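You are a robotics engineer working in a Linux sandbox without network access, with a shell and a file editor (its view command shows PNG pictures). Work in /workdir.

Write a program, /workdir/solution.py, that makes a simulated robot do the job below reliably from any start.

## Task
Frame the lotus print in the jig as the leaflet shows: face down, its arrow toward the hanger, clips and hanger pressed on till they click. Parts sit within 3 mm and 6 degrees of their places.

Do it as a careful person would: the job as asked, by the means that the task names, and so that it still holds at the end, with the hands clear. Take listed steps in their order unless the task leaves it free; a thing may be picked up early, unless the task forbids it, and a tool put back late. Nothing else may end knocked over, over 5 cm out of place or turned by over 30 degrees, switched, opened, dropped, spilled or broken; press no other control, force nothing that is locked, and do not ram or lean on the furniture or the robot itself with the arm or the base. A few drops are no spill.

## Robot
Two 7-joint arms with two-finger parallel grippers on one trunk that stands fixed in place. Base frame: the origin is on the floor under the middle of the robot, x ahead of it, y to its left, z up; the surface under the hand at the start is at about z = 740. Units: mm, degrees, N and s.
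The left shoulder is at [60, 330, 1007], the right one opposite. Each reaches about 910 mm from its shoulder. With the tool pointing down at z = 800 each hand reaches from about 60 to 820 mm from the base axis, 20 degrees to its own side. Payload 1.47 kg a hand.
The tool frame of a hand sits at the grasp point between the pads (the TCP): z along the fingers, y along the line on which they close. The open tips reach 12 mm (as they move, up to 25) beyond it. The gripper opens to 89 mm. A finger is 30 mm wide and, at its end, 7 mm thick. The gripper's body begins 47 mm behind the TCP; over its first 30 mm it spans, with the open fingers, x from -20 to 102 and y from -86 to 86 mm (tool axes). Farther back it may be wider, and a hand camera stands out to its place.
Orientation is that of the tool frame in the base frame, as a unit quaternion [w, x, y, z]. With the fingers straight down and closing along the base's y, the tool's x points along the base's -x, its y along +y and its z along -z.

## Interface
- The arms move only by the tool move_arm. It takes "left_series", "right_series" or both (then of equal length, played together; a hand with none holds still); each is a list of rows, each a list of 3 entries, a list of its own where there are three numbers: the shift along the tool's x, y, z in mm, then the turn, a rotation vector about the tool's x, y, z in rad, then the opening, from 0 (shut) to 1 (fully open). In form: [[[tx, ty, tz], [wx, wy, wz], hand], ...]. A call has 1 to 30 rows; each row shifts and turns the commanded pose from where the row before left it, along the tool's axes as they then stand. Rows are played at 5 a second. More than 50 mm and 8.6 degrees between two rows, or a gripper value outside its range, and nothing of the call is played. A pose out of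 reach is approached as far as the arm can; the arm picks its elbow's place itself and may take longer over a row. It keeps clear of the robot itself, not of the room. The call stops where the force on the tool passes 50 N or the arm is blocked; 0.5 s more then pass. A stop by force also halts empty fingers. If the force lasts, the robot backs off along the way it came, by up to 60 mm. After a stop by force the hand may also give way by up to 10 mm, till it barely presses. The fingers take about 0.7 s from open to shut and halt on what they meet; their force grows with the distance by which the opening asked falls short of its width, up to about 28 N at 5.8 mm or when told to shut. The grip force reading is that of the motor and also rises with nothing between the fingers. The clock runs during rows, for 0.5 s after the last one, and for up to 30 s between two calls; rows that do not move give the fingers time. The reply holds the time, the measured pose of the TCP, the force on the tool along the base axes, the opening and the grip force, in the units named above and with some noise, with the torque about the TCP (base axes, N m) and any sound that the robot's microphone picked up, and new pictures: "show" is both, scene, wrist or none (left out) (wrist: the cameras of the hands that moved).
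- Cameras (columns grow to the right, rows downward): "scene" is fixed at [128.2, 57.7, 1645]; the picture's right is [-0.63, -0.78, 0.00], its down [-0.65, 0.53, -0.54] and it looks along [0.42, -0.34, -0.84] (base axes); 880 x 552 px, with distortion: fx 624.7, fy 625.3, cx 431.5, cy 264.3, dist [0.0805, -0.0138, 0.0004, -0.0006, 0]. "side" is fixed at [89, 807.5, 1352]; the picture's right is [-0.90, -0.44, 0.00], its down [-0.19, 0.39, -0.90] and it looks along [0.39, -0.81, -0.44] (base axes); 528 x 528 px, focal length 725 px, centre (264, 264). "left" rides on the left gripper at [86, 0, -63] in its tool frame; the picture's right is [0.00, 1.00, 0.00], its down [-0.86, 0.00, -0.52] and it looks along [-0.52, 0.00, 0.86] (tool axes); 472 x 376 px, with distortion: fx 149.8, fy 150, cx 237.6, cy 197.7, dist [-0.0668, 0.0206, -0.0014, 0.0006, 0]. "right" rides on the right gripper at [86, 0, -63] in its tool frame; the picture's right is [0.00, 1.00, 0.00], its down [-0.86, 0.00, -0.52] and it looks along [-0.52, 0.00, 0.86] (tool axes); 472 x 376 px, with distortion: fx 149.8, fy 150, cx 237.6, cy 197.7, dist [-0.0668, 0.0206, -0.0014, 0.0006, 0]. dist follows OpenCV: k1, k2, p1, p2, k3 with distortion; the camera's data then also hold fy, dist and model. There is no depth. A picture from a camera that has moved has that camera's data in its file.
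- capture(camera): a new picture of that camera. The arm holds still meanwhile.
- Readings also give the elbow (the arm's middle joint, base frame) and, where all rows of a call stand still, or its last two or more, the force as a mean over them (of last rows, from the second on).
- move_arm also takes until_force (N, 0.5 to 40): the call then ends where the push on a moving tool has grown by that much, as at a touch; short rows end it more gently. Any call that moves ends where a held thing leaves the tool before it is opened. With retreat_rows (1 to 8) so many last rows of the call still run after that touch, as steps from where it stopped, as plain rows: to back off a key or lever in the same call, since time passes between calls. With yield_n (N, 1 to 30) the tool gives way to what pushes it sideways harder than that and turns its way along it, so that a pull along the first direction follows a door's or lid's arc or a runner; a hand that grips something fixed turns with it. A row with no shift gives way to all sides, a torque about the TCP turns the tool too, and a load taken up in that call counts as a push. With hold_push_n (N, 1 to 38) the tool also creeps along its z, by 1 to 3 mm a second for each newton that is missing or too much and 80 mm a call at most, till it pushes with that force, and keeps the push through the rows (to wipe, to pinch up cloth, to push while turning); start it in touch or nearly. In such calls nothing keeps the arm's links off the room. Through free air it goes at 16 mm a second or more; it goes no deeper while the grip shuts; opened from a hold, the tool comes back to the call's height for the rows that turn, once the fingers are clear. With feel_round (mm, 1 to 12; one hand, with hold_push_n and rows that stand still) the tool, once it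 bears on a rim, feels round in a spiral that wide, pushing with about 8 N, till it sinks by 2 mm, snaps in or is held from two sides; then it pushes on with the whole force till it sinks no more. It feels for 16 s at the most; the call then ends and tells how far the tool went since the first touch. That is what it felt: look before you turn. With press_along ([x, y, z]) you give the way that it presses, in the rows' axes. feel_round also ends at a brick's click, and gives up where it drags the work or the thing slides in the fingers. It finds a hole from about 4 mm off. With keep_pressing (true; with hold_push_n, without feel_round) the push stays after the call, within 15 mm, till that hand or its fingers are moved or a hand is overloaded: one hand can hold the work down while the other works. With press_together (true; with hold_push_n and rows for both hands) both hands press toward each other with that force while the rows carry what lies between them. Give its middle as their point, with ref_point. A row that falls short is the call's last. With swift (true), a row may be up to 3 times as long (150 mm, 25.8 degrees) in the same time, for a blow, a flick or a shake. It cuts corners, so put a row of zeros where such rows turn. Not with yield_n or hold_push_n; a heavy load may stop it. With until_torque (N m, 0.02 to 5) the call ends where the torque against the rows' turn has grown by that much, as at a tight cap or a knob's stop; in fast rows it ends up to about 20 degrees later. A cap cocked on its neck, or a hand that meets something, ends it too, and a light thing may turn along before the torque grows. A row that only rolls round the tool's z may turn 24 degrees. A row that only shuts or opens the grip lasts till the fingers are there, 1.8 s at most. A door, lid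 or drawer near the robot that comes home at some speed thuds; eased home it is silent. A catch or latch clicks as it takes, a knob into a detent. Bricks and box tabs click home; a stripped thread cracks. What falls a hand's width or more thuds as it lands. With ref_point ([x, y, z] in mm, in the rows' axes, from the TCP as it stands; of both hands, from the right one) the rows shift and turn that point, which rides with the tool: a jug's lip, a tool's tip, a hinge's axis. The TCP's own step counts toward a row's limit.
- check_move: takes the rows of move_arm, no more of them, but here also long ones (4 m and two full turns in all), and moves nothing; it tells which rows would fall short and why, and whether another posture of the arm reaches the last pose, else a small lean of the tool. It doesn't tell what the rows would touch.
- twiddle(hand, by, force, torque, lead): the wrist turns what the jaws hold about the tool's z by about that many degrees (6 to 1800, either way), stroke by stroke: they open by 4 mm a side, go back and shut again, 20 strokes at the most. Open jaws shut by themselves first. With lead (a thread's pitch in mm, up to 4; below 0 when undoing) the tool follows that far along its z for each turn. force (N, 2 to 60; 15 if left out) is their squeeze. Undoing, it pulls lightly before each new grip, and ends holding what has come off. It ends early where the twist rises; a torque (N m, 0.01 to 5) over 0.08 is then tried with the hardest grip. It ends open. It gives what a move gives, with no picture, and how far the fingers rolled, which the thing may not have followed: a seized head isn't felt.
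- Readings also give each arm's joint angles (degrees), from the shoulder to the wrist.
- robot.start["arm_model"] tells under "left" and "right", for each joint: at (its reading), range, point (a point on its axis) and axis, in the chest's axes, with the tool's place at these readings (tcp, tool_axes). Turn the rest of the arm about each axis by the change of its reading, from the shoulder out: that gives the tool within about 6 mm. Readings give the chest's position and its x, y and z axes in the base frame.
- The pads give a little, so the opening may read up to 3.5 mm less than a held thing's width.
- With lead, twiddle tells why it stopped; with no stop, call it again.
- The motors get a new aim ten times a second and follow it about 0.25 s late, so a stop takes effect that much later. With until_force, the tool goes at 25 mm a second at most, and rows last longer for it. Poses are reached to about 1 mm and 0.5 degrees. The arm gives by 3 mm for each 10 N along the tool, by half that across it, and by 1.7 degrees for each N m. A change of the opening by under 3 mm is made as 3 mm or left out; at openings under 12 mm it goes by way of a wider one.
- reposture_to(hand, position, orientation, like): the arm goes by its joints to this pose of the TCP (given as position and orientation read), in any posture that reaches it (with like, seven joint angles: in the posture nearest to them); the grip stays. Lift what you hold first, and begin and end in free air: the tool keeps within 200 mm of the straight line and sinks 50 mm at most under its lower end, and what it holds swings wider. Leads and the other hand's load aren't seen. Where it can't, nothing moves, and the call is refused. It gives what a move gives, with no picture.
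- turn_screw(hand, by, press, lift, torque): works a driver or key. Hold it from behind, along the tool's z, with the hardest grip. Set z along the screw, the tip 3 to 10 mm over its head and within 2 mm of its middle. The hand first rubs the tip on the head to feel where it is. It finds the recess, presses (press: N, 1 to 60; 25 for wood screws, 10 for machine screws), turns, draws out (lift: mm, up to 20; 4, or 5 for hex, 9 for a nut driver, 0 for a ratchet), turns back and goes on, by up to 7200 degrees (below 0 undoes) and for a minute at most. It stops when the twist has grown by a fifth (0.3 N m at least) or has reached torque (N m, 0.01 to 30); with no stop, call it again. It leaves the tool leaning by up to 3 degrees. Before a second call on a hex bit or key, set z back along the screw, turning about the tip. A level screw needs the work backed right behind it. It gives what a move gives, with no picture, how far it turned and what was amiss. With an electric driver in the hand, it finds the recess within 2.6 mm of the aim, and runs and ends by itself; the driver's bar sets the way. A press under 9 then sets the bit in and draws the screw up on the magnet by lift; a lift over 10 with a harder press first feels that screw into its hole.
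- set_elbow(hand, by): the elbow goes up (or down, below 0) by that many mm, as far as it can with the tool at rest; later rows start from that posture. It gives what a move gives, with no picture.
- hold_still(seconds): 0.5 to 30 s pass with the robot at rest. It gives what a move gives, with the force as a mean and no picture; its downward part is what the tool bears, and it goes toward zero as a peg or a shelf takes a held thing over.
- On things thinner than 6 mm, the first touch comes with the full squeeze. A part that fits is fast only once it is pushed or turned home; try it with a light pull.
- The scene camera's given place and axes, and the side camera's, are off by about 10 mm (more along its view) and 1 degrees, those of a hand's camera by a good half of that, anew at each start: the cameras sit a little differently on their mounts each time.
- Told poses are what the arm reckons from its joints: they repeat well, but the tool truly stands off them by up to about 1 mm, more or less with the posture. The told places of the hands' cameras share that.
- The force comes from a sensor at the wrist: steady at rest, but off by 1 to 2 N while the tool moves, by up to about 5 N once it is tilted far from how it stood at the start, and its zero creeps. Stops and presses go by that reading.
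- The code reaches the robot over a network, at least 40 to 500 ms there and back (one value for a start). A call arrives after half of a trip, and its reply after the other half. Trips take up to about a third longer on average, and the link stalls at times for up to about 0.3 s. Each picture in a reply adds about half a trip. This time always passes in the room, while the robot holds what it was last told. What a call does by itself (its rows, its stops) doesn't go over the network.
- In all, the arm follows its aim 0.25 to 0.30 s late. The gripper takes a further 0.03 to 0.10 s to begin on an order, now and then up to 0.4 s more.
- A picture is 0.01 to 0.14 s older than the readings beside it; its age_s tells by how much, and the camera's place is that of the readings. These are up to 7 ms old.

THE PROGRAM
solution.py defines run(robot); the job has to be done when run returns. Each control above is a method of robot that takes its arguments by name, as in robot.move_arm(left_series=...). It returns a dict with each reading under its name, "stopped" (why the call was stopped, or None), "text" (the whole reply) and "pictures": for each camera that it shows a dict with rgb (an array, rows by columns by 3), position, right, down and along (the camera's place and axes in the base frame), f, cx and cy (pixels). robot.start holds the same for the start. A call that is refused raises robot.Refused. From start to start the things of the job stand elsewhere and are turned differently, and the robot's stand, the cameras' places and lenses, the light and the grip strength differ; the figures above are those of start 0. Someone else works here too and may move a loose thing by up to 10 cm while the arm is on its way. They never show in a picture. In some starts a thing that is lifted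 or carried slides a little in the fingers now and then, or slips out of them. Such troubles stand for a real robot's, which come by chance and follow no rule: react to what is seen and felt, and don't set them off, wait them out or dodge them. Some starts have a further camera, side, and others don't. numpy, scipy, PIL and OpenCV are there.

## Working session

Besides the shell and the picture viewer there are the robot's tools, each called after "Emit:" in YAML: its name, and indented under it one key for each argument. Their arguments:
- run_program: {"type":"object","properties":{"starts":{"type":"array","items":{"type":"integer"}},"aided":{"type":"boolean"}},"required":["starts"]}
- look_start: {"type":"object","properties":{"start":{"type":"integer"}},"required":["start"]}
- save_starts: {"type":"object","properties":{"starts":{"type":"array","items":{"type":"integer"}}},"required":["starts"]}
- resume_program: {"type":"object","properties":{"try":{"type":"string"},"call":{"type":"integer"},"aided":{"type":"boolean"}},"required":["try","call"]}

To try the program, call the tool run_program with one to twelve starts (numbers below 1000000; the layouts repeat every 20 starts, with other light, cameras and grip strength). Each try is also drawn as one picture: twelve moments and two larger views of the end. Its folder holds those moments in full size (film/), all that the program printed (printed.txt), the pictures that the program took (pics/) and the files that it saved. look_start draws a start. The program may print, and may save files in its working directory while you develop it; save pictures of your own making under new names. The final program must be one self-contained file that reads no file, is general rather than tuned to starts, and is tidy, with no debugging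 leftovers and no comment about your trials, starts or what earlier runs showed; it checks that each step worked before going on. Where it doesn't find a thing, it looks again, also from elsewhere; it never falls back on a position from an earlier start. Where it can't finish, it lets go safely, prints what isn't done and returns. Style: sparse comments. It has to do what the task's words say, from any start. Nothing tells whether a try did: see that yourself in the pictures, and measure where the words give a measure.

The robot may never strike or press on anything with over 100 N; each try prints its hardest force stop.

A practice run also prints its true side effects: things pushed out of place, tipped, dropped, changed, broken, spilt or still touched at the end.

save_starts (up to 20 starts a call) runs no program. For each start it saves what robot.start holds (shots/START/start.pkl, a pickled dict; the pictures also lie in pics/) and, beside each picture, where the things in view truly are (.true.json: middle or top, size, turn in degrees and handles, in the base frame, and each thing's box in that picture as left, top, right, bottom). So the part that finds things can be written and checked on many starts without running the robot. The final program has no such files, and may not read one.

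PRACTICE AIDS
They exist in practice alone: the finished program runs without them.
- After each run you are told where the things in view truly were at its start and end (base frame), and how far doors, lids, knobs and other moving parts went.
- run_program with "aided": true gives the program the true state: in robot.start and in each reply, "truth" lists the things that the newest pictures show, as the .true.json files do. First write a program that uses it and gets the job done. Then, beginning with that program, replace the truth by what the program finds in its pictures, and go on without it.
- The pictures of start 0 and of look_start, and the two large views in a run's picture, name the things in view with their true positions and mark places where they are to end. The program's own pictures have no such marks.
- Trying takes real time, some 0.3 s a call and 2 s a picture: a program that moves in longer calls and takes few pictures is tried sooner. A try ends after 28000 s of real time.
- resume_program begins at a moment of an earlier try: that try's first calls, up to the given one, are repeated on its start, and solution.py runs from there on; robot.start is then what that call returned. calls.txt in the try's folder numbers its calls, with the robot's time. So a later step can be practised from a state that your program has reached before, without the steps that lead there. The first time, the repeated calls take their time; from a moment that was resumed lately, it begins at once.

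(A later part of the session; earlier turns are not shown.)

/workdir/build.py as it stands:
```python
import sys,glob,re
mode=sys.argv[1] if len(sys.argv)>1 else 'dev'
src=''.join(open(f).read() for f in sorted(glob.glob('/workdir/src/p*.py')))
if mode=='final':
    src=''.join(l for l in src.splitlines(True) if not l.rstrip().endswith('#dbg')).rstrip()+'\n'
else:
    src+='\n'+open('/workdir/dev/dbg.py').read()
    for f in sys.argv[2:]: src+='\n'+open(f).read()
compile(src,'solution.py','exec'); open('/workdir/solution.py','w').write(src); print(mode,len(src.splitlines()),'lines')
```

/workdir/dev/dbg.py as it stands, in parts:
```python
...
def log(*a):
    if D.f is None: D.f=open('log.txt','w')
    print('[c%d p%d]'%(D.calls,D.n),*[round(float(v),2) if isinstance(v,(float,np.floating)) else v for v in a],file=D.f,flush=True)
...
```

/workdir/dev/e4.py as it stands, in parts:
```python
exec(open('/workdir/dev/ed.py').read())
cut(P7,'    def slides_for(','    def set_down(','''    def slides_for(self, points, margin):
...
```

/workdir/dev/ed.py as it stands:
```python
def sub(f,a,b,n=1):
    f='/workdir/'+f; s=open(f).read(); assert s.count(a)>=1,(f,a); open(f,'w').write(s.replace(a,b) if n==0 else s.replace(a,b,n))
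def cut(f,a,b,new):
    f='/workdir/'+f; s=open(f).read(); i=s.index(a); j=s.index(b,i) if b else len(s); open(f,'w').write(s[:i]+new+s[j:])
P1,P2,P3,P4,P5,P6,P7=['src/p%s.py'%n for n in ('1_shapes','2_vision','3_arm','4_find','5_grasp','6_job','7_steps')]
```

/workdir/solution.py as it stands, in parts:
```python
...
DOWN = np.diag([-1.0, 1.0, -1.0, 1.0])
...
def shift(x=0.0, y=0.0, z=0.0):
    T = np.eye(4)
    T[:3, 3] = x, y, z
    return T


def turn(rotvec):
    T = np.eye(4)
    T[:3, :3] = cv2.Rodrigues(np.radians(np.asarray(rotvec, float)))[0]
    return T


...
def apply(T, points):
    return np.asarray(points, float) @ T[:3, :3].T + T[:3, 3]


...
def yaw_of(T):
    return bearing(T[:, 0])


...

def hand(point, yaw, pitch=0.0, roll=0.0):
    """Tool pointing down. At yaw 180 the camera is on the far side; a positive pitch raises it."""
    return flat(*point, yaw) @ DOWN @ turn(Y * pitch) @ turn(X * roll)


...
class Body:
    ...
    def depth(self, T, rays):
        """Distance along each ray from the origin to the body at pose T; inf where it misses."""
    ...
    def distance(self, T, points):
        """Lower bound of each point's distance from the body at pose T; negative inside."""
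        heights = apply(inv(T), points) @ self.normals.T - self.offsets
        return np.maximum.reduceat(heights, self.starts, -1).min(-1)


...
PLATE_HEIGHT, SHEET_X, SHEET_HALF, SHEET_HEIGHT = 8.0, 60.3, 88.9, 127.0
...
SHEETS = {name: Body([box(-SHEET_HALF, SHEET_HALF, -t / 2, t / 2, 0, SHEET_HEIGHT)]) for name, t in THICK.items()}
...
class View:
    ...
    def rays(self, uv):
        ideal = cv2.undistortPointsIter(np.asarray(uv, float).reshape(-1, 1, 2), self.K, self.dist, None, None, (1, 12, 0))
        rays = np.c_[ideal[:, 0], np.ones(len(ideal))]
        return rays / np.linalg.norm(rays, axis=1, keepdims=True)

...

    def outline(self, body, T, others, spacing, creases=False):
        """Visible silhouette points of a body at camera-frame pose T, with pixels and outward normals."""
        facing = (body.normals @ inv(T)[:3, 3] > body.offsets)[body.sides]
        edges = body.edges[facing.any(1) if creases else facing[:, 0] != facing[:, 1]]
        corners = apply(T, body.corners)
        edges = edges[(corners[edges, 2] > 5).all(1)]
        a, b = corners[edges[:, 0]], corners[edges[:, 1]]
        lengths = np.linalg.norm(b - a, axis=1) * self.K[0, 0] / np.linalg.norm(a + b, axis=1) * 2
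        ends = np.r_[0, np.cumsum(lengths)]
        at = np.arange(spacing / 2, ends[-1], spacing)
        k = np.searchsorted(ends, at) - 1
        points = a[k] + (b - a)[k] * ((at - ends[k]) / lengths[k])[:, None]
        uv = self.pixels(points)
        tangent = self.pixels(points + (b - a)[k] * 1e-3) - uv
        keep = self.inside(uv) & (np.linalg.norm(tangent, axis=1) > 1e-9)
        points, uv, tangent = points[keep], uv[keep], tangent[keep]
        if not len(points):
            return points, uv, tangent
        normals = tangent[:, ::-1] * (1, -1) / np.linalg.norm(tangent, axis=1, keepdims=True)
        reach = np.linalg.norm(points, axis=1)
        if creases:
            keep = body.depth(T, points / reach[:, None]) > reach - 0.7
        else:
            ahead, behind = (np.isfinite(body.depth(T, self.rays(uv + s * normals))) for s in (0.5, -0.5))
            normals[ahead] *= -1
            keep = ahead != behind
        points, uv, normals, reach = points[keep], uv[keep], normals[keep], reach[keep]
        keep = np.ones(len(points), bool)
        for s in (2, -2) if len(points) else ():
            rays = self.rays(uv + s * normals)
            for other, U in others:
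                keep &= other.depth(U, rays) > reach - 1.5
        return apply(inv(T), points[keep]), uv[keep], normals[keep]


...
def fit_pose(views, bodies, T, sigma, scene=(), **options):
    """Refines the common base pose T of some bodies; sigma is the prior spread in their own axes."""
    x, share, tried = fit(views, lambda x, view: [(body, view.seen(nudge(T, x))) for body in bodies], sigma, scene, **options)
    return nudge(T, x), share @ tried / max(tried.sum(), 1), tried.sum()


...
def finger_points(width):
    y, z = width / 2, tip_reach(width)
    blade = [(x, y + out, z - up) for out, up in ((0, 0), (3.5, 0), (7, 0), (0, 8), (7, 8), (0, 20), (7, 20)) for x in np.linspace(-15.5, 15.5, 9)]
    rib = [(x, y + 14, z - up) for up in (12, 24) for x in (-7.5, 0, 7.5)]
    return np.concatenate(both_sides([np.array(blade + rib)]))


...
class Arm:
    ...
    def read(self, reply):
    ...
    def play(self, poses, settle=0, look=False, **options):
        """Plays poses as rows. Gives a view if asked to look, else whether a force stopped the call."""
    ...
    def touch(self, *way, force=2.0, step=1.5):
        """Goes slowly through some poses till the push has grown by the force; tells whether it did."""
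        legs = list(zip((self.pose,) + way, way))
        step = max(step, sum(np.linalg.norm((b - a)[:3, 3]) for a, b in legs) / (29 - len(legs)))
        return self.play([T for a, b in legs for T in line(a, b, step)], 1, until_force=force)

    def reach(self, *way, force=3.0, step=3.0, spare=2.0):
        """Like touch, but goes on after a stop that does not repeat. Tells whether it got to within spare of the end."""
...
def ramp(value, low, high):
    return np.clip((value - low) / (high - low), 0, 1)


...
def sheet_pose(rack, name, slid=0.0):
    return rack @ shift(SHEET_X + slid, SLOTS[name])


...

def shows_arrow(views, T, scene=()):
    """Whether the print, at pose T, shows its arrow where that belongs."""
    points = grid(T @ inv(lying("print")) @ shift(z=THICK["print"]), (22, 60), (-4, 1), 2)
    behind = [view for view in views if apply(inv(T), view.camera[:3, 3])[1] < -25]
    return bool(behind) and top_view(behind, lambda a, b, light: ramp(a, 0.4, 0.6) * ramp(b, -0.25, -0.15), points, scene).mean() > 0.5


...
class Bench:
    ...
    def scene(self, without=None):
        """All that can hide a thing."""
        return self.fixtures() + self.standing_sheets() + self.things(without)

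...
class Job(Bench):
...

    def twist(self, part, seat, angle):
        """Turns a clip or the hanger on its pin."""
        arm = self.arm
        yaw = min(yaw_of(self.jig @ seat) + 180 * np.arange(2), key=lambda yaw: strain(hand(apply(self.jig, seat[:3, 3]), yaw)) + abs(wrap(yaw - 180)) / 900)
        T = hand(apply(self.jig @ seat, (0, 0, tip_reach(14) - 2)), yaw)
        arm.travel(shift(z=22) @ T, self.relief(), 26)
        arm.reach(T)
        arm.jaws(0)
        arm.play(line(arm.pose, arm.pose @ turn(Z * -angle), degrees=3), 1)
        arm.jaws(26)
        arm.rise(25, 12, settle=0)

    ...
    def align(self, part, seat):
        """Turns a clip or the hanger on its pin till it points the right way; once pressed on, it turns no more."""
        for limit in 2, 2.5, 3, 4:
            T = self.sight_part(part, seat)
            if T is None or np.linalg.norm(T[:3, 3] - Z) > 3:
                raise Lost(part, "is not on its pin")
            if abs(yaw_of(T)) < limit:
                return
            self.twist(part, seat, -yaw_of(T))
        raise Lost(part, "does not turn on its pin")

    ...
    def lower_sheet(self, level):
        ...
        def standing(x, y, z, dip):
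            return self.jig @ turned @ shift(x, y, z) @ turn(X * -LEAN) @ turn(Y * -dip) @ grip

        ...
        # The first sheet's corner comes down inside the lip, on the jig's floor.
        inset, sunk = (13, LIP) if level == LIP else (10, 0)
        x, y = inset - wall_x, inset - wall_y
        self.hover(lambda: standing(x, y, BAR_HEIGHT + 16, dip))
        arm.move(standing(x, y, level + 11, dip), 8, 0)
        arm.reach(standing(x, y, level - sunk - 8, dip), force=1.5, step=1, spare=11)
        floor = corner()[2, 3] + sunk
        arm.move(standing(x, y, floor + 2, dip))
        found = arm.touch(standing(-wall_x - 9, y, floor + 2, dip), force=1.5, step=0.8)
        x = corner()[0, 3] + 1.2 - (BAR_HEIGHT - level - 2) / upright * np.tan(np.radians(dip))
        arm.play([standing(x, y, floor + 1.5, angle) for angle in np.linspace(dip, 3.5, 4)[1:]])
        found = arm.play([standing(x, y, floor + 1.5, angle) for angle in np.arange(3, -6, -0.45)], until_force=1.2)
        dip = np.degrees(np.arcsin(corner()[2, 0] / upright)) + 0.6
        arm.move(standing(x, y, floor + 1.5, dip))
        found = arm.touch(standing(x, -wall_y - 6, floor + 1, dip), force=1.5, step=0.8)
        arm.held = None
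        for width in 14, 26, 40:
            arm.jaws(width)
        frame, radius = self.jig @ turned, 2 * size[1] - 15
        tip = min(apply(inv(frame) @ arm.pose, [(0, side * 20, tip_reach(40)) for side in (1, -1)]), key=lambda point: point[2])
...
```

```bash
cd /workdir && cat > /tmp/e2.py <<'EOF'
exec(open('/workdir/dev/ed.py').read())
sub(P1, "def hand(point, yaw, pitch=0.0, roll=0.0):", "def hand(point, yaw, pitch=0.0):")
sub(P1, "@ DOWN @ turn(Y * pitch) @ turn(X * roll)", "@ DOWN @ turn(Y * pitch)")
sub(P2, "def outline(self, body, T, others, spacing, creases=False):", "def outline(self, body, T, others, spacing):")
sub(P2, "body.edges[facing.any(1) if creases else facing[:, 0] != facing[:, 1]]", "body.edges[facing[:, 0] != facing[:, 1]]")
sub(P2, """        if creases:
            keep = body.depth(T, points / reach[:, None]) > reach - 0.7
        else:
            ahead, behind = (np.isfinite(body.depth(T, self.rays(uv + s * normals))) for s in (0.5, -0.5))
            normals[ahead] *= -1
            keep = ahead != behind
""", """        ahead, behind = (np.isfinite(body.depth(T, self.rays(uv + s * normals))) for s in (0.5, -0.5))
        normals[ahead] *= -1
        keep = ahead != behind
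""")
sub(P4, "def shows_arrow(views, T, scene=()):", "def shows_arrow(views, T):")
sub(P4, "ramp(b, -0.25, -0.15), points, scene).mean() > 0.5", "ramp(b, -0.25, -0.15), points).mean() > 0.5")
sub(P7, "def twist(self, part, seat, angle):", "def twist(self, seat, angle):")
sub(P7, "self.twist(part, seat, -yaw_of(T))", "self.twist(seat, -yaw_of(T))")
s = open(P7).read()
s = s.replace("        found = arm.touch(standing(", "        arm.touch(standing(").replace("        found = arm.play([standing(", "        arm.play([standing(")
for k in 'wall', 'level', 'foot':
    s = s.replace(f"log('sheet {k}', found,", f"log('sheet {k}', bool(arm.reply['stopped']),")
open(P7, 'w').write(s)
EOF
python3 /tmp/e2.py; grep -n "#dbg" src/*.py | grep -v ":\s*log(" | cut -c1-170; grep -n "zero" src/*.py | grep -v "np.zeros\|#dbg" | cut -c1-170; python3 build.py final; python3 dev/lint.py; awk 'length>160{print FILENAME": "FNR": "$0}' src/*.py | grep -v "#dbg"; grep -n "#" solution.py | cut -c1-170
```

```text
src/p7_steps.py:371:        arm.zero = arm.force  #dbg
src/p7_steps.py:706:            ckpt(self, name[0] if name else "parts")  #dbg
src/p7_steps.py:730:    if RESUME: restore(job, RESUME)  #dbg
src/p7_steps.py:732:        if RESUME: job.survey = lambda: 0  #dbg
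src/p7_steps.py:744:    job.arm.look(); log('real', time.time() - D.t0, job.undone())  #dbg
src/p2_vision.py:140:    """Moves parameters x, from zero, till the bodies model(x, view) (camera frame) lie on the pictures' edges.
src/p3_arm.py:193:            load = self.force - self.zero
src/p3_arm.py:198:        self.move(shift(*(self.force - self.zero) * (0.13, 0.13, 0.4)) @ self.pose)
src/p6_job.py:93:        arm.zero = arm.force
final 2392 lines
unused local is_bar 825 light
undefined set()
long lines 5 177
default never overridden edge_push width
src/p4_find.py: 285:     fits = [fit_pose(views, [SHEETS[name]], T, [2, 2, 2, 1.5, 1.5, 1.5], scene, radii=(2, 1.5, 1.2), spacing=4)[0] for T in poses[np.argsort(-scores.max(1))[:5]]]
src/p4_find.py: 295:         T, share, tried = fit_pose(views, [SHEETS[name]], sheet_pose(rack, name, slid), [5, 0.5, 0.3, 2.5, 0.1, 0.3], scene, radii=(4, 2.5, 1.5, 1.2), spacing=4)
src/p5_grasp.py: 42:         start = next(U for U in (shift(*-back * way) @ T for back in itertools.count(0, 2)) if thing.body.distance(thing.T, apply(U, finger_points(0))).min() > 3.5)
src/p7_steps.py: 187:                 price, slides[name] = min([(1 + abs(goal) / 100 + 2 * (abs(track - goal) < SHEET_HALF + 2).any(), goal) for goal in goals], default=(np.inf, now))
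src/p7_steps.py: 397:         fits = [fit_pose(views, [part.body], self.jig @ seat @ turn(Z * yaw), [1.5, 1.5, 0.5, 0.3, 0.3, 6], self.scene(part), spacing=1.5) for yaw in (0, 4, -4, 9, -9, 18, -18)]
29:# Poses are 4 x 4 matrices; angles are in degrees.
172:# The jig's origin is on its floor, a bar's under the middle of its outer face, with y inward.
195:# The rack's origin is on its plate, a sheet's in the middle of the edge that it stands on.
212:# A sheet's face is toward its y. The frames on its edges have z outward.
218:# A small part's origin is in its middle or that of its hub; x runs along the key, tab or ring.
717:        # In a wide pinch the fingers stop short at first, lest they ride up on the thing if they miss it.
994:# A sheet's colour when it lies and when it stands, and how much it covers.
1018:            # The jig's floor looks less green through the pane.
1162:            # Blur rounds the outline of a key on its side till it looks like the waisted one.
1376:# Seats in the jig's axes.
2041:            # What is lower in the hand than it was taken to be is also farther from the camera.
2187:        # The first sheet's corner comes down inside the lip, on the jig's floor.
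2252:                # A push toward the end that lags behind also turns the sheet square.
```

```bash
cd /workdir && cat src/p6_job.py | grep -v "#dbg"
```

```text
# Seats in the jig's axes.
BAR_SEATS = {"right bar": ("long bar", flat(0, -SHORT, 0)), "left bar": ("long bar", flat(0, SHORT, 0, 180)),
             "near bar": ("plain short bar", flat(-LONG, 0, 0, -90)), "far bar": ("pinned short bar", flat(LONG, 0, 0, 90))}
CORNERS = {"near right": (-1, -1), "near left": (-1, 1), "far right": (1, -1), "far left": (1, 1)}
PART_SEATS = {f"{name} key": ("key", flat(x * (LONG - 14), y * (SHORT - 14), BAR_HEIGHT - 6, -45 * x * y)) for name, (x, y) in CORNERS.items()}
PART_SEATS |= {f"{name} clip": ("clip", flat(x * 45, y * (SHORT - PIN_INSET), BAR_HEIGHT + 7, -90 * y)) for name, (x, y) in CORNERS.items()}
PART_SEATS["hanger"] = "hanger", flat(LONG - PIN_INSET, 0, BAR_HEIGHT + 7)
LAYERS = ("pane", "mount", "print", "backing")
LIP, REBATE_X, REBATE_Y = 4.0, LONG - BAR_WIDTH, SHORT - BAR_WIDTH
FORWARD, LEAN = 135.0, 35.0
BOARD = Body([box(-155, 155, -140, 140, -BOARD_HEIGHT, 0)])
LEAFLET = Body([box(10 * k, 410, -420, 420, -12, 17.3 * k + 5) for k in range(17)])
WALL = Body([box(-600, 600, -700, -335, -8, 900)])
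SHEET_ROOM = Body([box(-SHEET_HALF - 1.5, SHEET_HALF + 1.5, -6, 6, 0, SHEET_HEIGHT + 1)])


class Bench:
    """What is known of the things on the table, and the looks that keep it up to date."""

    def __init__(self, robot):
        self.arm = Arm(robot)
        self.jig = self.rack = self.board = self.front = self.back = None
        self.standing, self.room, self.loose, self.seated = dict.fromkeys(SLOTS, 0.0), {}, [], {}
        self.variations = itertools.cycle([(0, 0), (-40, 10), (40, -10)])
        self.offsets, self.doubts = {True: [(0, 0)] * 2, False: [(-0.5, 0)] * 2}, []

    def fixtures(self):
        scene = [(JIG_BASE, self.jig), (JIG_BLOCKS, self.jig)]
        return scene + ([] if self.rack is None else [(PLATE, self.rack), (RAILS, self.rack)])

    def all_things(self):
        return self.loose + [thing for thing, _ in self.seated.values()]

    def things(self, without=None):
        for thing, seat in self.seated.values():
            thing.T = self.jig @ seat
        if self.arm.held:
            self.arm.held.T = self.arm.pose @ self.arm.held.in_hand
        return [(thing.body, thing.T) for thing in self.all_things() if thing is not without]

    def standing_sheets(self):
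        return [(SHEETS[name], sheet_pose(self.rack, name, slid)) for name, slid in self.standing.items() if self.rack is not None]

    def scene(self, without=None):
        """All that can hide a thing."""
        return self.fixtures() + self.standing_sheets() + self.things(without)

    def bars(self, without=None):
        return [thing for thing in self.all_things() if "bar" in thing.kind and thing is not without]

    def ground(self, *without):
        """All that a loose thing may lie on."""
        scene = self.fixtures() + [(thing.body, self.jig @ seat) for thing, seat in self.seated.values() if thing.kind not in PARTS]
        scene += [(bar.body, bar.T) for bar in self.bars() if bar in self.loose and bar not in without]
        return Relief(scene + ([] if self.board is None else [(BOARD, self.board)]), self.jig[2, 3] - JIG_FLOOR)

    def leaflet_foot(self):
        """How far ahead the leaflet may begin: some way behind where jig and rack first stood, and clear of them now."""
        return max(self.back, self.jig[0, 3] + 141, self.rack[0, 3] + 163)

    def relief(self, without=None, sheets=True):
        """All that the hand must keep clear of."""
        if self.jig is None:
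            return Relief([(LEAFLET, shift(640, -260, TABLE + JIG_FLOOR))], TABLE + 160)
        scene = self.fixtures() + self.things(without if self.arm.held is None else self.arm.held)
        scene += [(PIN, thing.T @ shift(x, PIN_INSET, BAR_HEIGHT)) for thing in self.all_things()
                  if thing is not without and thing is not self.arm.held for x in PINS.get(thing.kind, ())]
        if self.rack is None:
            scene += [(Body([box(-200, 200, -600, -160, 0, 130)]), self.jig), (LEAFLET, shift(*self.jig[:3, 3] + 190 * X))]
        else:
            scene += [(SHEET_ROOM, sheet_pose(self.rack, name, slid)) for name, slid in self.standing.items() if sheets]
            scene += [(WALL, shift(*self.rack[:3, 3])), (LEAFLET, shift(self.leaflet_foot(), self.rack[1, 3] + 270, self.jig[2, 3]))]
        if self.board is not None:
            scene.append((BOARD, self.board))
        return Relief(scene, self.jig[2, 3] - JIG_FLOOR + (30 if self.board is None else 0))

    def see(self, target, yaw, height, back=40, pitch=5, width=WIDE):
        """Takes a picture of a target from about there, or from as near to that as the arm goes easily."""
        relief, options = self.relief(), []
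        for swing, nearer in itertools.product((0, 20, -20, 45, -45), (0, 40, -40, 80, 120)):
            T = viewpoint(target + nearer * unit((SHOULDER - target) * (1, 1, 0)), yaw + swing, height, back, pitch)
            lift = max(12 - relief.hand_gap(T, width, 8, self.arm.load()), 0)
            T = shift(z=lift) @ T
            options.append((abs(swing) + abs(nearer) + lift + 200 * max(strain(T) - 0.5, 0), T))
        return self.arm.travel(min(options, key=lambda item: item[0])[1], relief, None if self.arm.held else width, look=True)

    def feel_height(self, point, yaw=180, above=14, below=4):
        """Lowers the shut fingers on a point of the jig; gives how far above it they touch."""
        arm, T = self.arm, self.jig @ hand(np.asarray(point) + Z * tip_reach(0), yaw)
        arm.travel(shift(z=above) @ T, self.relief(), 0, 2)
        arm.zero = arm.force
        arm.touch(shift(z=-below) @ T)
        return arm.pose[2, 3] - T[2, 3]

    def calibrate(self):
        """Finds the jig, and on it how the camera sits on the hand."""
        for y in -260, -100, -420, -260:
            self.jig = None
            self.jig = rough_jig([self.see(np.array([490, y, TABLE]), 180, 400, 20, 15)])
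            if self.jig is None:
                continue
            stations = (180, 230, 40, 15, WIDE), (120, 220, 50, 10, 40), (65, 170, 50, -5, WIDE), (215, 140, 60, 0, 16), (270, 160, 40, 0, WIDE)
            self.jig = fit_camera_and_jig([self.see(self.jig[:3, 3], *station) for station in stations])
            if self.jig is not None:
                height = self.feel_height((0, 0, 0))
                self.arm.rise(40)
                if abs(height) < 3:
                    self.jig = shift(z=height) @ self.jig
                    return
        raise Trouble("the jig is not to be found")

    def sight_jig(self, view):
        """Refits the jig in a picture; tells whether it is still about where it was."""
        for radii in (2, 1.5, 1.2), (5, 3, 2, 1.5, 1.2):
            jig, share, tried = fit_jig([view], self.jig, self.fixtures()[2:] + self.standing_sheets() + self.things(), radii)
            if share > (0.8 if radii[0] == 2 else 0.55) and tried > 40:
                self.jig = jig
                return True
        return False

    def find_jig(self):
        for yaw in 180, 230, 130:
            view = self.see(self.jig[:3, 3], yaw, 300, 50, 10)
            if self.sight_jig(view):
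                return
            before, rough = self.jig, rough_jig([view], self.standing_sheets() + [(thing.body, thing.T) for thing in self.loose])
            for self.jig in nearby(flat(*rough[:2, 3], before[2, 3], yaw_of(rough)), 4) if rough is not None else ():
                if self.sight_jig(view):
                    return
            self.jig = before
        raise Trouble("the jig is not to be found")

    def find_rack(self):
        for y, yaw in (-280, 180), (-200, 220), (-340, 150):
            views = [self.see(self.jig[:3, 3] + (dx, y, 0), yaw + swing, 360, 60, 10) for dx, swing in ((0, 0), (-90, 40))]
            rack = find_rack(views, self.jig, self.standing)
            if rack is not None:
                self.rack, self.back = rack, self.back or min(self.jig[0, 3], rack[0, 3]) + 190
                return
        raise Trouble("the rack is not to be found")

    def sight_rack(self, views):
        """Refits the rack in some pictures; if it has been moved, finds it anew and gives up the step."""
        rack, share, tried = fit_rack(views, self.rack, self.standing, self.fixtures()[:2] + self.things(), (4, 3, 2, 1.5, 1.2))
        if share < 0.4 and tried > 40:
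            self.find_rack()
            raise Trouble("the rack has been moved")
        self.rack = rack

    def find_bars(self):
        kinds = [kind for name, (kind, _) in BAR_SEATS.items() if name not in self.seated]
        halves = [LONG if kind == "long bar" else SHORT for kind in kinds]
        for dy, swing in (0, 0), (-90, -50), (50, 30):
            views = [self.see(self.jig[:3, 3] + (dx, y + dy, 0), yaw + swing, height, back, 10)
                     for dx, y, yaw, height, back in ((0, 290, 200, 330, 70), (-20, 260, 270, 280, 40))]
            found = find_bars(views, self.jig, halves)
            if len(found) == len(halves):
                break
        else:
            raise Trouble("a bar is not to be found")
        found.sort(key=lambda item: (-item[0], pin_contrast(views, item[1])))
        self.loose = [thing for thing in self.loose if thing.kind in PARTS] + [Thing(kind, BARS[half], T) for kind, (half, T) in zip(kinds, found)]
        if self.board is None:
            middles = [bar.middle for bar in self.loose if bar.kind not in PARTS]
            self.board = flat(*np.median(middles, 0)[:2], self.jig[2, 3] - JIG_FLOOR + BOARD_HEIGHT, np.median([wrap(yaw_of(T), 180) for _, T in found]))
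        for bar in self.bars():
            if bar in self.loose and abs(bar.T[2, 3] - self.board[2, 3]) < 3:
                bar.T = flat(*bar.T[:2, 3], self.board[2, 3], yaw_of(bar.T))

    def feel_bar(self, bar, poses):
        """Touches a bar's top, and takes of its likely poses the one that agrees best."""
        spot = (22, 12, BAR_HEIGHT)
        felt = apply(bar.T, spot)[2] + self.feel_height(apply(inv(self.jig) @ bar.T, spot), 90 + yaw_of(inv(self.jig) @ bar.T) % 180, 18, 16)
        self.arm.rise(30)
        _, T = max(poses, key=lambda item: item[0] - abs(apply(item[1], spot)[2] - felt) / 20)
        bar.T = shift(z=felt - apply(T, spot)[2]) @ T

    def find_fallen_bar(self, bar):
        """Looks for a bar round the place where it was last, and for the loose bars that it may have struck."""
        for swing in 0, 50, -50:
            views = [self.see(np.r_[bar.middle[:2], self.jig[2, 3]], yaw + swing, height, 60, 10) for yaw, height in ((170, 280), (260, 230))]
            self.sight_jig(views[0])
            seats = [self.jig @ seat for name, (kind, seat) in BAR_SEATS.items() if kind == bar.kind and name not in self.seated]
            self.loose.remove(bar)
            poses = fallen_bar_poses(views, bar, self.ground(), self.scene(), seats)
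            self.loose.append(bar)
            if not poses:
                continue
            bar.T = poses[0][1]
            for other in [other for other in self.bars(bar) if other in self.loose and apart(other.middle, bar.middle) < 170]:
                ground = self.ground(other, bar)
                score, T = settle_bar(views, other.body, other.T, ground, self.scene(other))
                other.T = T if score > 0.5 else (fallen_bar_poses(views, other, ground, self.scene(other)) + [(0, other.T)])[0][1]
            if apart(bar.middle, self.jig[:3, 3]) < 125:
                self.feel_bar(bar, poses)
            return
        self.find_bars()

    def find_in_slot(self, sheet):
        """Tells whether a lost sheet stands in its slot."""
        middle = apply(self.rack, (SHEET_X - 20, SLOTS[sheet.kind], 0))
        views = [self.see(middle + y * Y, 180 + y / 4, 260, 50, 10) for y in (-110, 40, 110)]
        slid, share = find_in_slot(views, sheet.kind, self.rack, self.fixtures() + self.standing_sheets())
        if share > 0.45:
            self.loose.remove(sheet)
            self.standing[sheet.kind] = slid
        return share > 0.45

    def find_sheet(self, sheet):
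        """Looks for a sheet round the place where it was last: lying, leaning or in its slot."""
        name, level = sheet.kind, self.rack[2, 3]
        railed = self.standing.pop(name, None) is not None
        self.loose = [thing for thing in self.loose if thing is not sheet] + [sheet]
        if railed and self.find_in_slot(sheet):
            return
        yaw, ground, foot = bearing(sheet.T[:, 0]), self.ground(), grid(shift(), (-88, 89), (-63, 64), 6).reshape(-1, 3)
        for swing, spread, least in (0, 1, 0.5), (35, 1.5, 0.4), (-35, 2.2, 0.25):
            views = [self.see(np.r_[sheet.middle[:2], level] + y * Y, 180 + swing + y / 4, 270, 50, 10) for y in (-120, -10, 100)]
            self.sight_jig(views[2])
            places = grid(shift(*sheet.middle[:2]), (-30 * spread, 31 * spread), (-120 * spread, 71 * spread), 10).reshape(-1, 3)
            starts = [ground.resting(flat(*place, yaw + 7 * spread * k), foot) @ lying(name) for place in places for k in range(-3, 4)]
            starts += [flat(*place + level * Z, yaw_of(self.rack)) @ turn(X * lean) for place in places for lean in range(-40, 41, 8)]
            T, evidence = find_sheet(views, name, starts, self.standing_sheets())
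            if evidence > least:
                break
        else:
            if not railed and self.find_in_slot(sheet):
                return
            raise Lost(sheet, "is not to be found")
        turned = [T @ flip for flip in SHEET_FLIPS if name == "print" and shows_arrow(views, T @ flip)]
        sheet.T = turned[0] if turned else T @ SHEET_FLIPS[int(name == "print" and T[2, 1] < 0 and tilt_of(T) > 45)]
        slid = inv(sheet_pose(self.rack, name)) @ T
        if tilt_of(slid) < 9 and abs(slid[1:3, 3]).max() < 6:
            self.loose.remove(sheet)
            self.standing[name] = slid[0, 3]

    def find_parts(self):
        """Looks for the loose small parts round the rack."""
        yaw, (dx, dy) = yaw_of(self.rack), next(self.variations)
        if self.standing:
            stations = [(SHEET_X, y, 180, 235, 20, 10) for y in (140, 60, 0, -60, -150)]
        else:
            stations = [(SHEET_X, y, 180, 200, 30, 5) for y in (130, 0, -140)]
        stations += [(-100, -130, 130, 200, 50, 5), (-120, 0, 200, 200, 20, 5), (-110, 120, 270, 200, 50, 5)]
        views = [self.see(apply(self.rack, (x + dx, y + dy, 0)), yaw + swing, *rest) for x, y, swing, *rest in stations]
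        self.loose = [thing for thing in self.loose if thing.kind not in PARTS or apply(inv(self.rack), thing.middle)[1] > 200]
        self.sight_rack(views)
        self.front = self.front or table_front(views, self.rack)
        self.room = self.room or {name: room_behind(views, self.rack, name, self.scene()) for name in self.standing}
        for kind in COUNTS:
            self.collect(views, kind, grid(self.rack, (-235, 200), (-250, 200), 2))

    def look_round(self, place, kind):
        """Looks for a small part that has gone astray near a place."""
        place = np.r_[place[:2], self.jig[2, 3]]
        views = [self.see(place, yaw, height, 50, 5) for yaw, height in ((130, 210), (230, 210), (290, 260))]
        self.collect(views, kind, grid(shift(*place), (-160, 160), (-160, 160), 2))

    def missing(self, kind):
        """How many small parts of a kind have not been found."""
        return COUNTS[kind] - sum(thing.kind == kind for thing in self.all_things())

    def collect(self, views, kind, points):
        """Adds to the loose things the likeliest parts of a kind that the views show, as many as are missing."""
        wanted, scene, ground, found = self.missing(kind), self.scene(), self.ground(), []
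        points = points[(points[..., 0].max(1) > self.front) & (points[..., 0].mean(1) < self.leaflet_foot() + 5)]
        points[..., 2] = ground.height(points) + 6
        for strength, point in spot_parts(views, kind, points, self.standing_sheets()):
            if sum(score > 0.55 for score, _ in found) >= wanted or strength < (0.3 if kind == "clip" else 0.2):
                break
            if any(thing.kind in PARTS and thing.body.distance(thing.T, point) < 8 for thing in self.all_things() + [part for _, part in found]):
                continue
            T, sure, _ = find_part(views, kind, point, scene, ground)
            if sure > LEAST_SURE[kind]:
                found.append((strength * sure, Thing(kind, PARTS[kind], T)))
        self.loose += [part for _, part in sorted(found, key=lambda item: -item[0])[:wanted]]

    def inspect(self, part):
        """Measures a small part from close by, from two sides."""
        relief, point, options = self.relief(), part.middle, []
        hiding = self.standing_sheets() + self.fixtures()
        for yaw, pitch, back in itertools.product(range(0, 360, 20), (0, 15), (45, 15)):
            T = viewpoint(point, yaw, 115, back, pitch)
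            lift = max(10 - relief.hand_gap(T, WIDE), 0)
            T = shift(z=lift) @ T
            eye = apply(T, MOUNT[:3, 3])
            if strain(T) < 0.8 and in_sight(eye, point + [(0, 0, 3), (9, 0, 3), (-9, 0, 3), (0, 9, 3), (0, -9, 3)], hiding):
                options.append((lift + 0.2 * pitch + 0.3 * (45 - back) + 20 * strain(T), unit(point - eye), T))
        if not options:
            raise Trouble(f"the {part.kind} is out of sight")
        now = wrist_turn(self.arm.pose)
        first = min(options, key=lambda item: item[0] + 0.08 * abs(wrist_turn(item[2]) - now))
        second = min(options, key=lambda item: item[0] + 150 * abs(np.linalg.norm(item[1] - first[1]) - 0.5)
                     + 0.08 * abs(wrist_turn(item[2]) - wrist_turn(first[2])))
        views = [self.arm.travel(T, relief, WIDE, look=True) for _, _, T in (first, second)]
        ground = self.ground()
        points = grid(shift(*point), (-30, 31), (-30, 31), 1.5)
        points[..., 2] = ground.height(points) + 6
        spots = [spot for strength, spot in spot_parts(views, part.kind, points, self.standing_sheets()) if strength > 0.3]
        fits = []
        for spot in [point] + sorted(spots, key=lambda spot: apart(spot, point))[:2]:
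            fits.append(find_part(views, part.kind, spot, self.scene(part), ground))
            if fits[-1][1] > 0.8:
                break
        T, sure, _ = max(fits, key=lambda item: item[2])
        if sure < 0.85 * LEAST_SURE[part.kind]:
            raise Lost(part)
        part.T = T @ turn(X * 180) if part.kind == "key" and T[2, 2] < 0 else T
```

```bash
cd /workdir && cat > /tmp/e3.py <<'EOF'
exec(open('/workdir/dev/ed.py').read())
sub(P4, """    fits = [fit_pose(views, [SHEETS[name]], T, [2, 2, 2, 1.5, 1.5, 1.5], scene, radii=(2, 1.5, 1.2), spacing=4)[0] for T in poses[np.argsort(-scores.max(1))[:5]]]
""", """    fits = [fit_pose(views, [SHEETS[name]], T, [2, 2, 2, 1.5, 1.5, 1.5], scene, radii=(2, 1.5, 1.2), spacing=4)[0]
            for T in poses[np.argsort(-scores.max(1))[:5]]]
""")
sub(P4, """sheet_pose(rack, name, slid), [5, 0.5, 0.3, 2.5, 0.1, 0.3], scene, radii=(4, 2.5, 1.5, 1.2), spacing=4)
""", """sheet_pose(rack, name, slid), [5, 0.5, 0.3, 2.5, 0.1, 0.3], scene,
                                   radii=(4, 2.5, 1.5, 1.2), spacing=4)
""")
sub(P5, """        start = next(U for U in (shift(*-back * way) @ T for back in itertools.count(0, 2)) if thing.body.distance(thing.T, apply(U, finger_points(0))).min() > 3.5)
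""", """        backed = (shift(*-back * way) @ T for back in itertools.count(0, 2))
        start = next(U for U in backed if thing.body.distance(thing.T, apply(U, finger_points(0))).min() > 3.5)
""")
sub(P7, """                price, slides[name] = min([(1 + abs(goal) / 100 + 2 * (abs(track - goal) < SHEET_HALF + 2).any(), goal) for goal in goals], default=(np.inf, now))
""", """                prices = [(1 + abs(goal) / 100 + 2 * (abs(track - goal) < SHEET_HALF + 2).any(), goal) for goal in goals]
                price, slides[name] = min(prices, default=(np.inf, now))
""")
sub(P7, """self.scene(part), spacing=1.5) for yaw in (0, 4, -4, 9, -9, 18, -18)]
""", """self.scene(part), spacing=1.5)
                for yaw in (0, 4, -4, 9, -9, 18, -18)]
""")
EOF
python3 /tmp/e3.py; python3 build.py final; python3 dev/lint.py; rm -rf src_ctx14a; cp -r src src_ctx14a; grep -n "open(\|import\|log(\|ckpt\|RESUME\|print(" solution.py | grep -v "np.log"; ls runs/030_start137/film | tail -5; python3 -c "
from PIL import Image; import glob
for f in sorted(glob.glob('/workdir/runs/030_start137/film/*'))[-3:]+['/workdir/runs/030_start137/film.png']: print(f, Image.open(f).size)"
```

```text
final 2397 lines
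unused local is_bar 825 light
undefined set()
long lines 0 158
default never overridden edge_push width
2:import collections
3:import functools
4:import itertools
6:import cv2
7:import numpy as np
8:from scipy.ndimage import gaussian_filter1d
9:from scipy.optimize import linprog
10:from scipy.spatial.transform import Rotation
2145:        flip = self.sight_print() if name == "print" else np.eye(4)
2161:    def sight_print(self):
2346:                print(*arguments, error)
2391:        print("Stopped:", error)
2396:            print(error)
2397:    print("Not done: " + "; ".join(job.undone()) if job.undone() else "The print is framed.")
07_485s.png
08_676s.png
09_792s.png
10_926s.png
11_1070s.png
/workdir/runs/030_start137/film/09_792s.png (640, 400)
/workdir/runs/030_start137/film/10_926s.png (640, 400)
/workdir/runs/030_start137/film/11_1070s.png (640, 400)
/workdir/runs/030_start137/film.png (1280, 1000)
```

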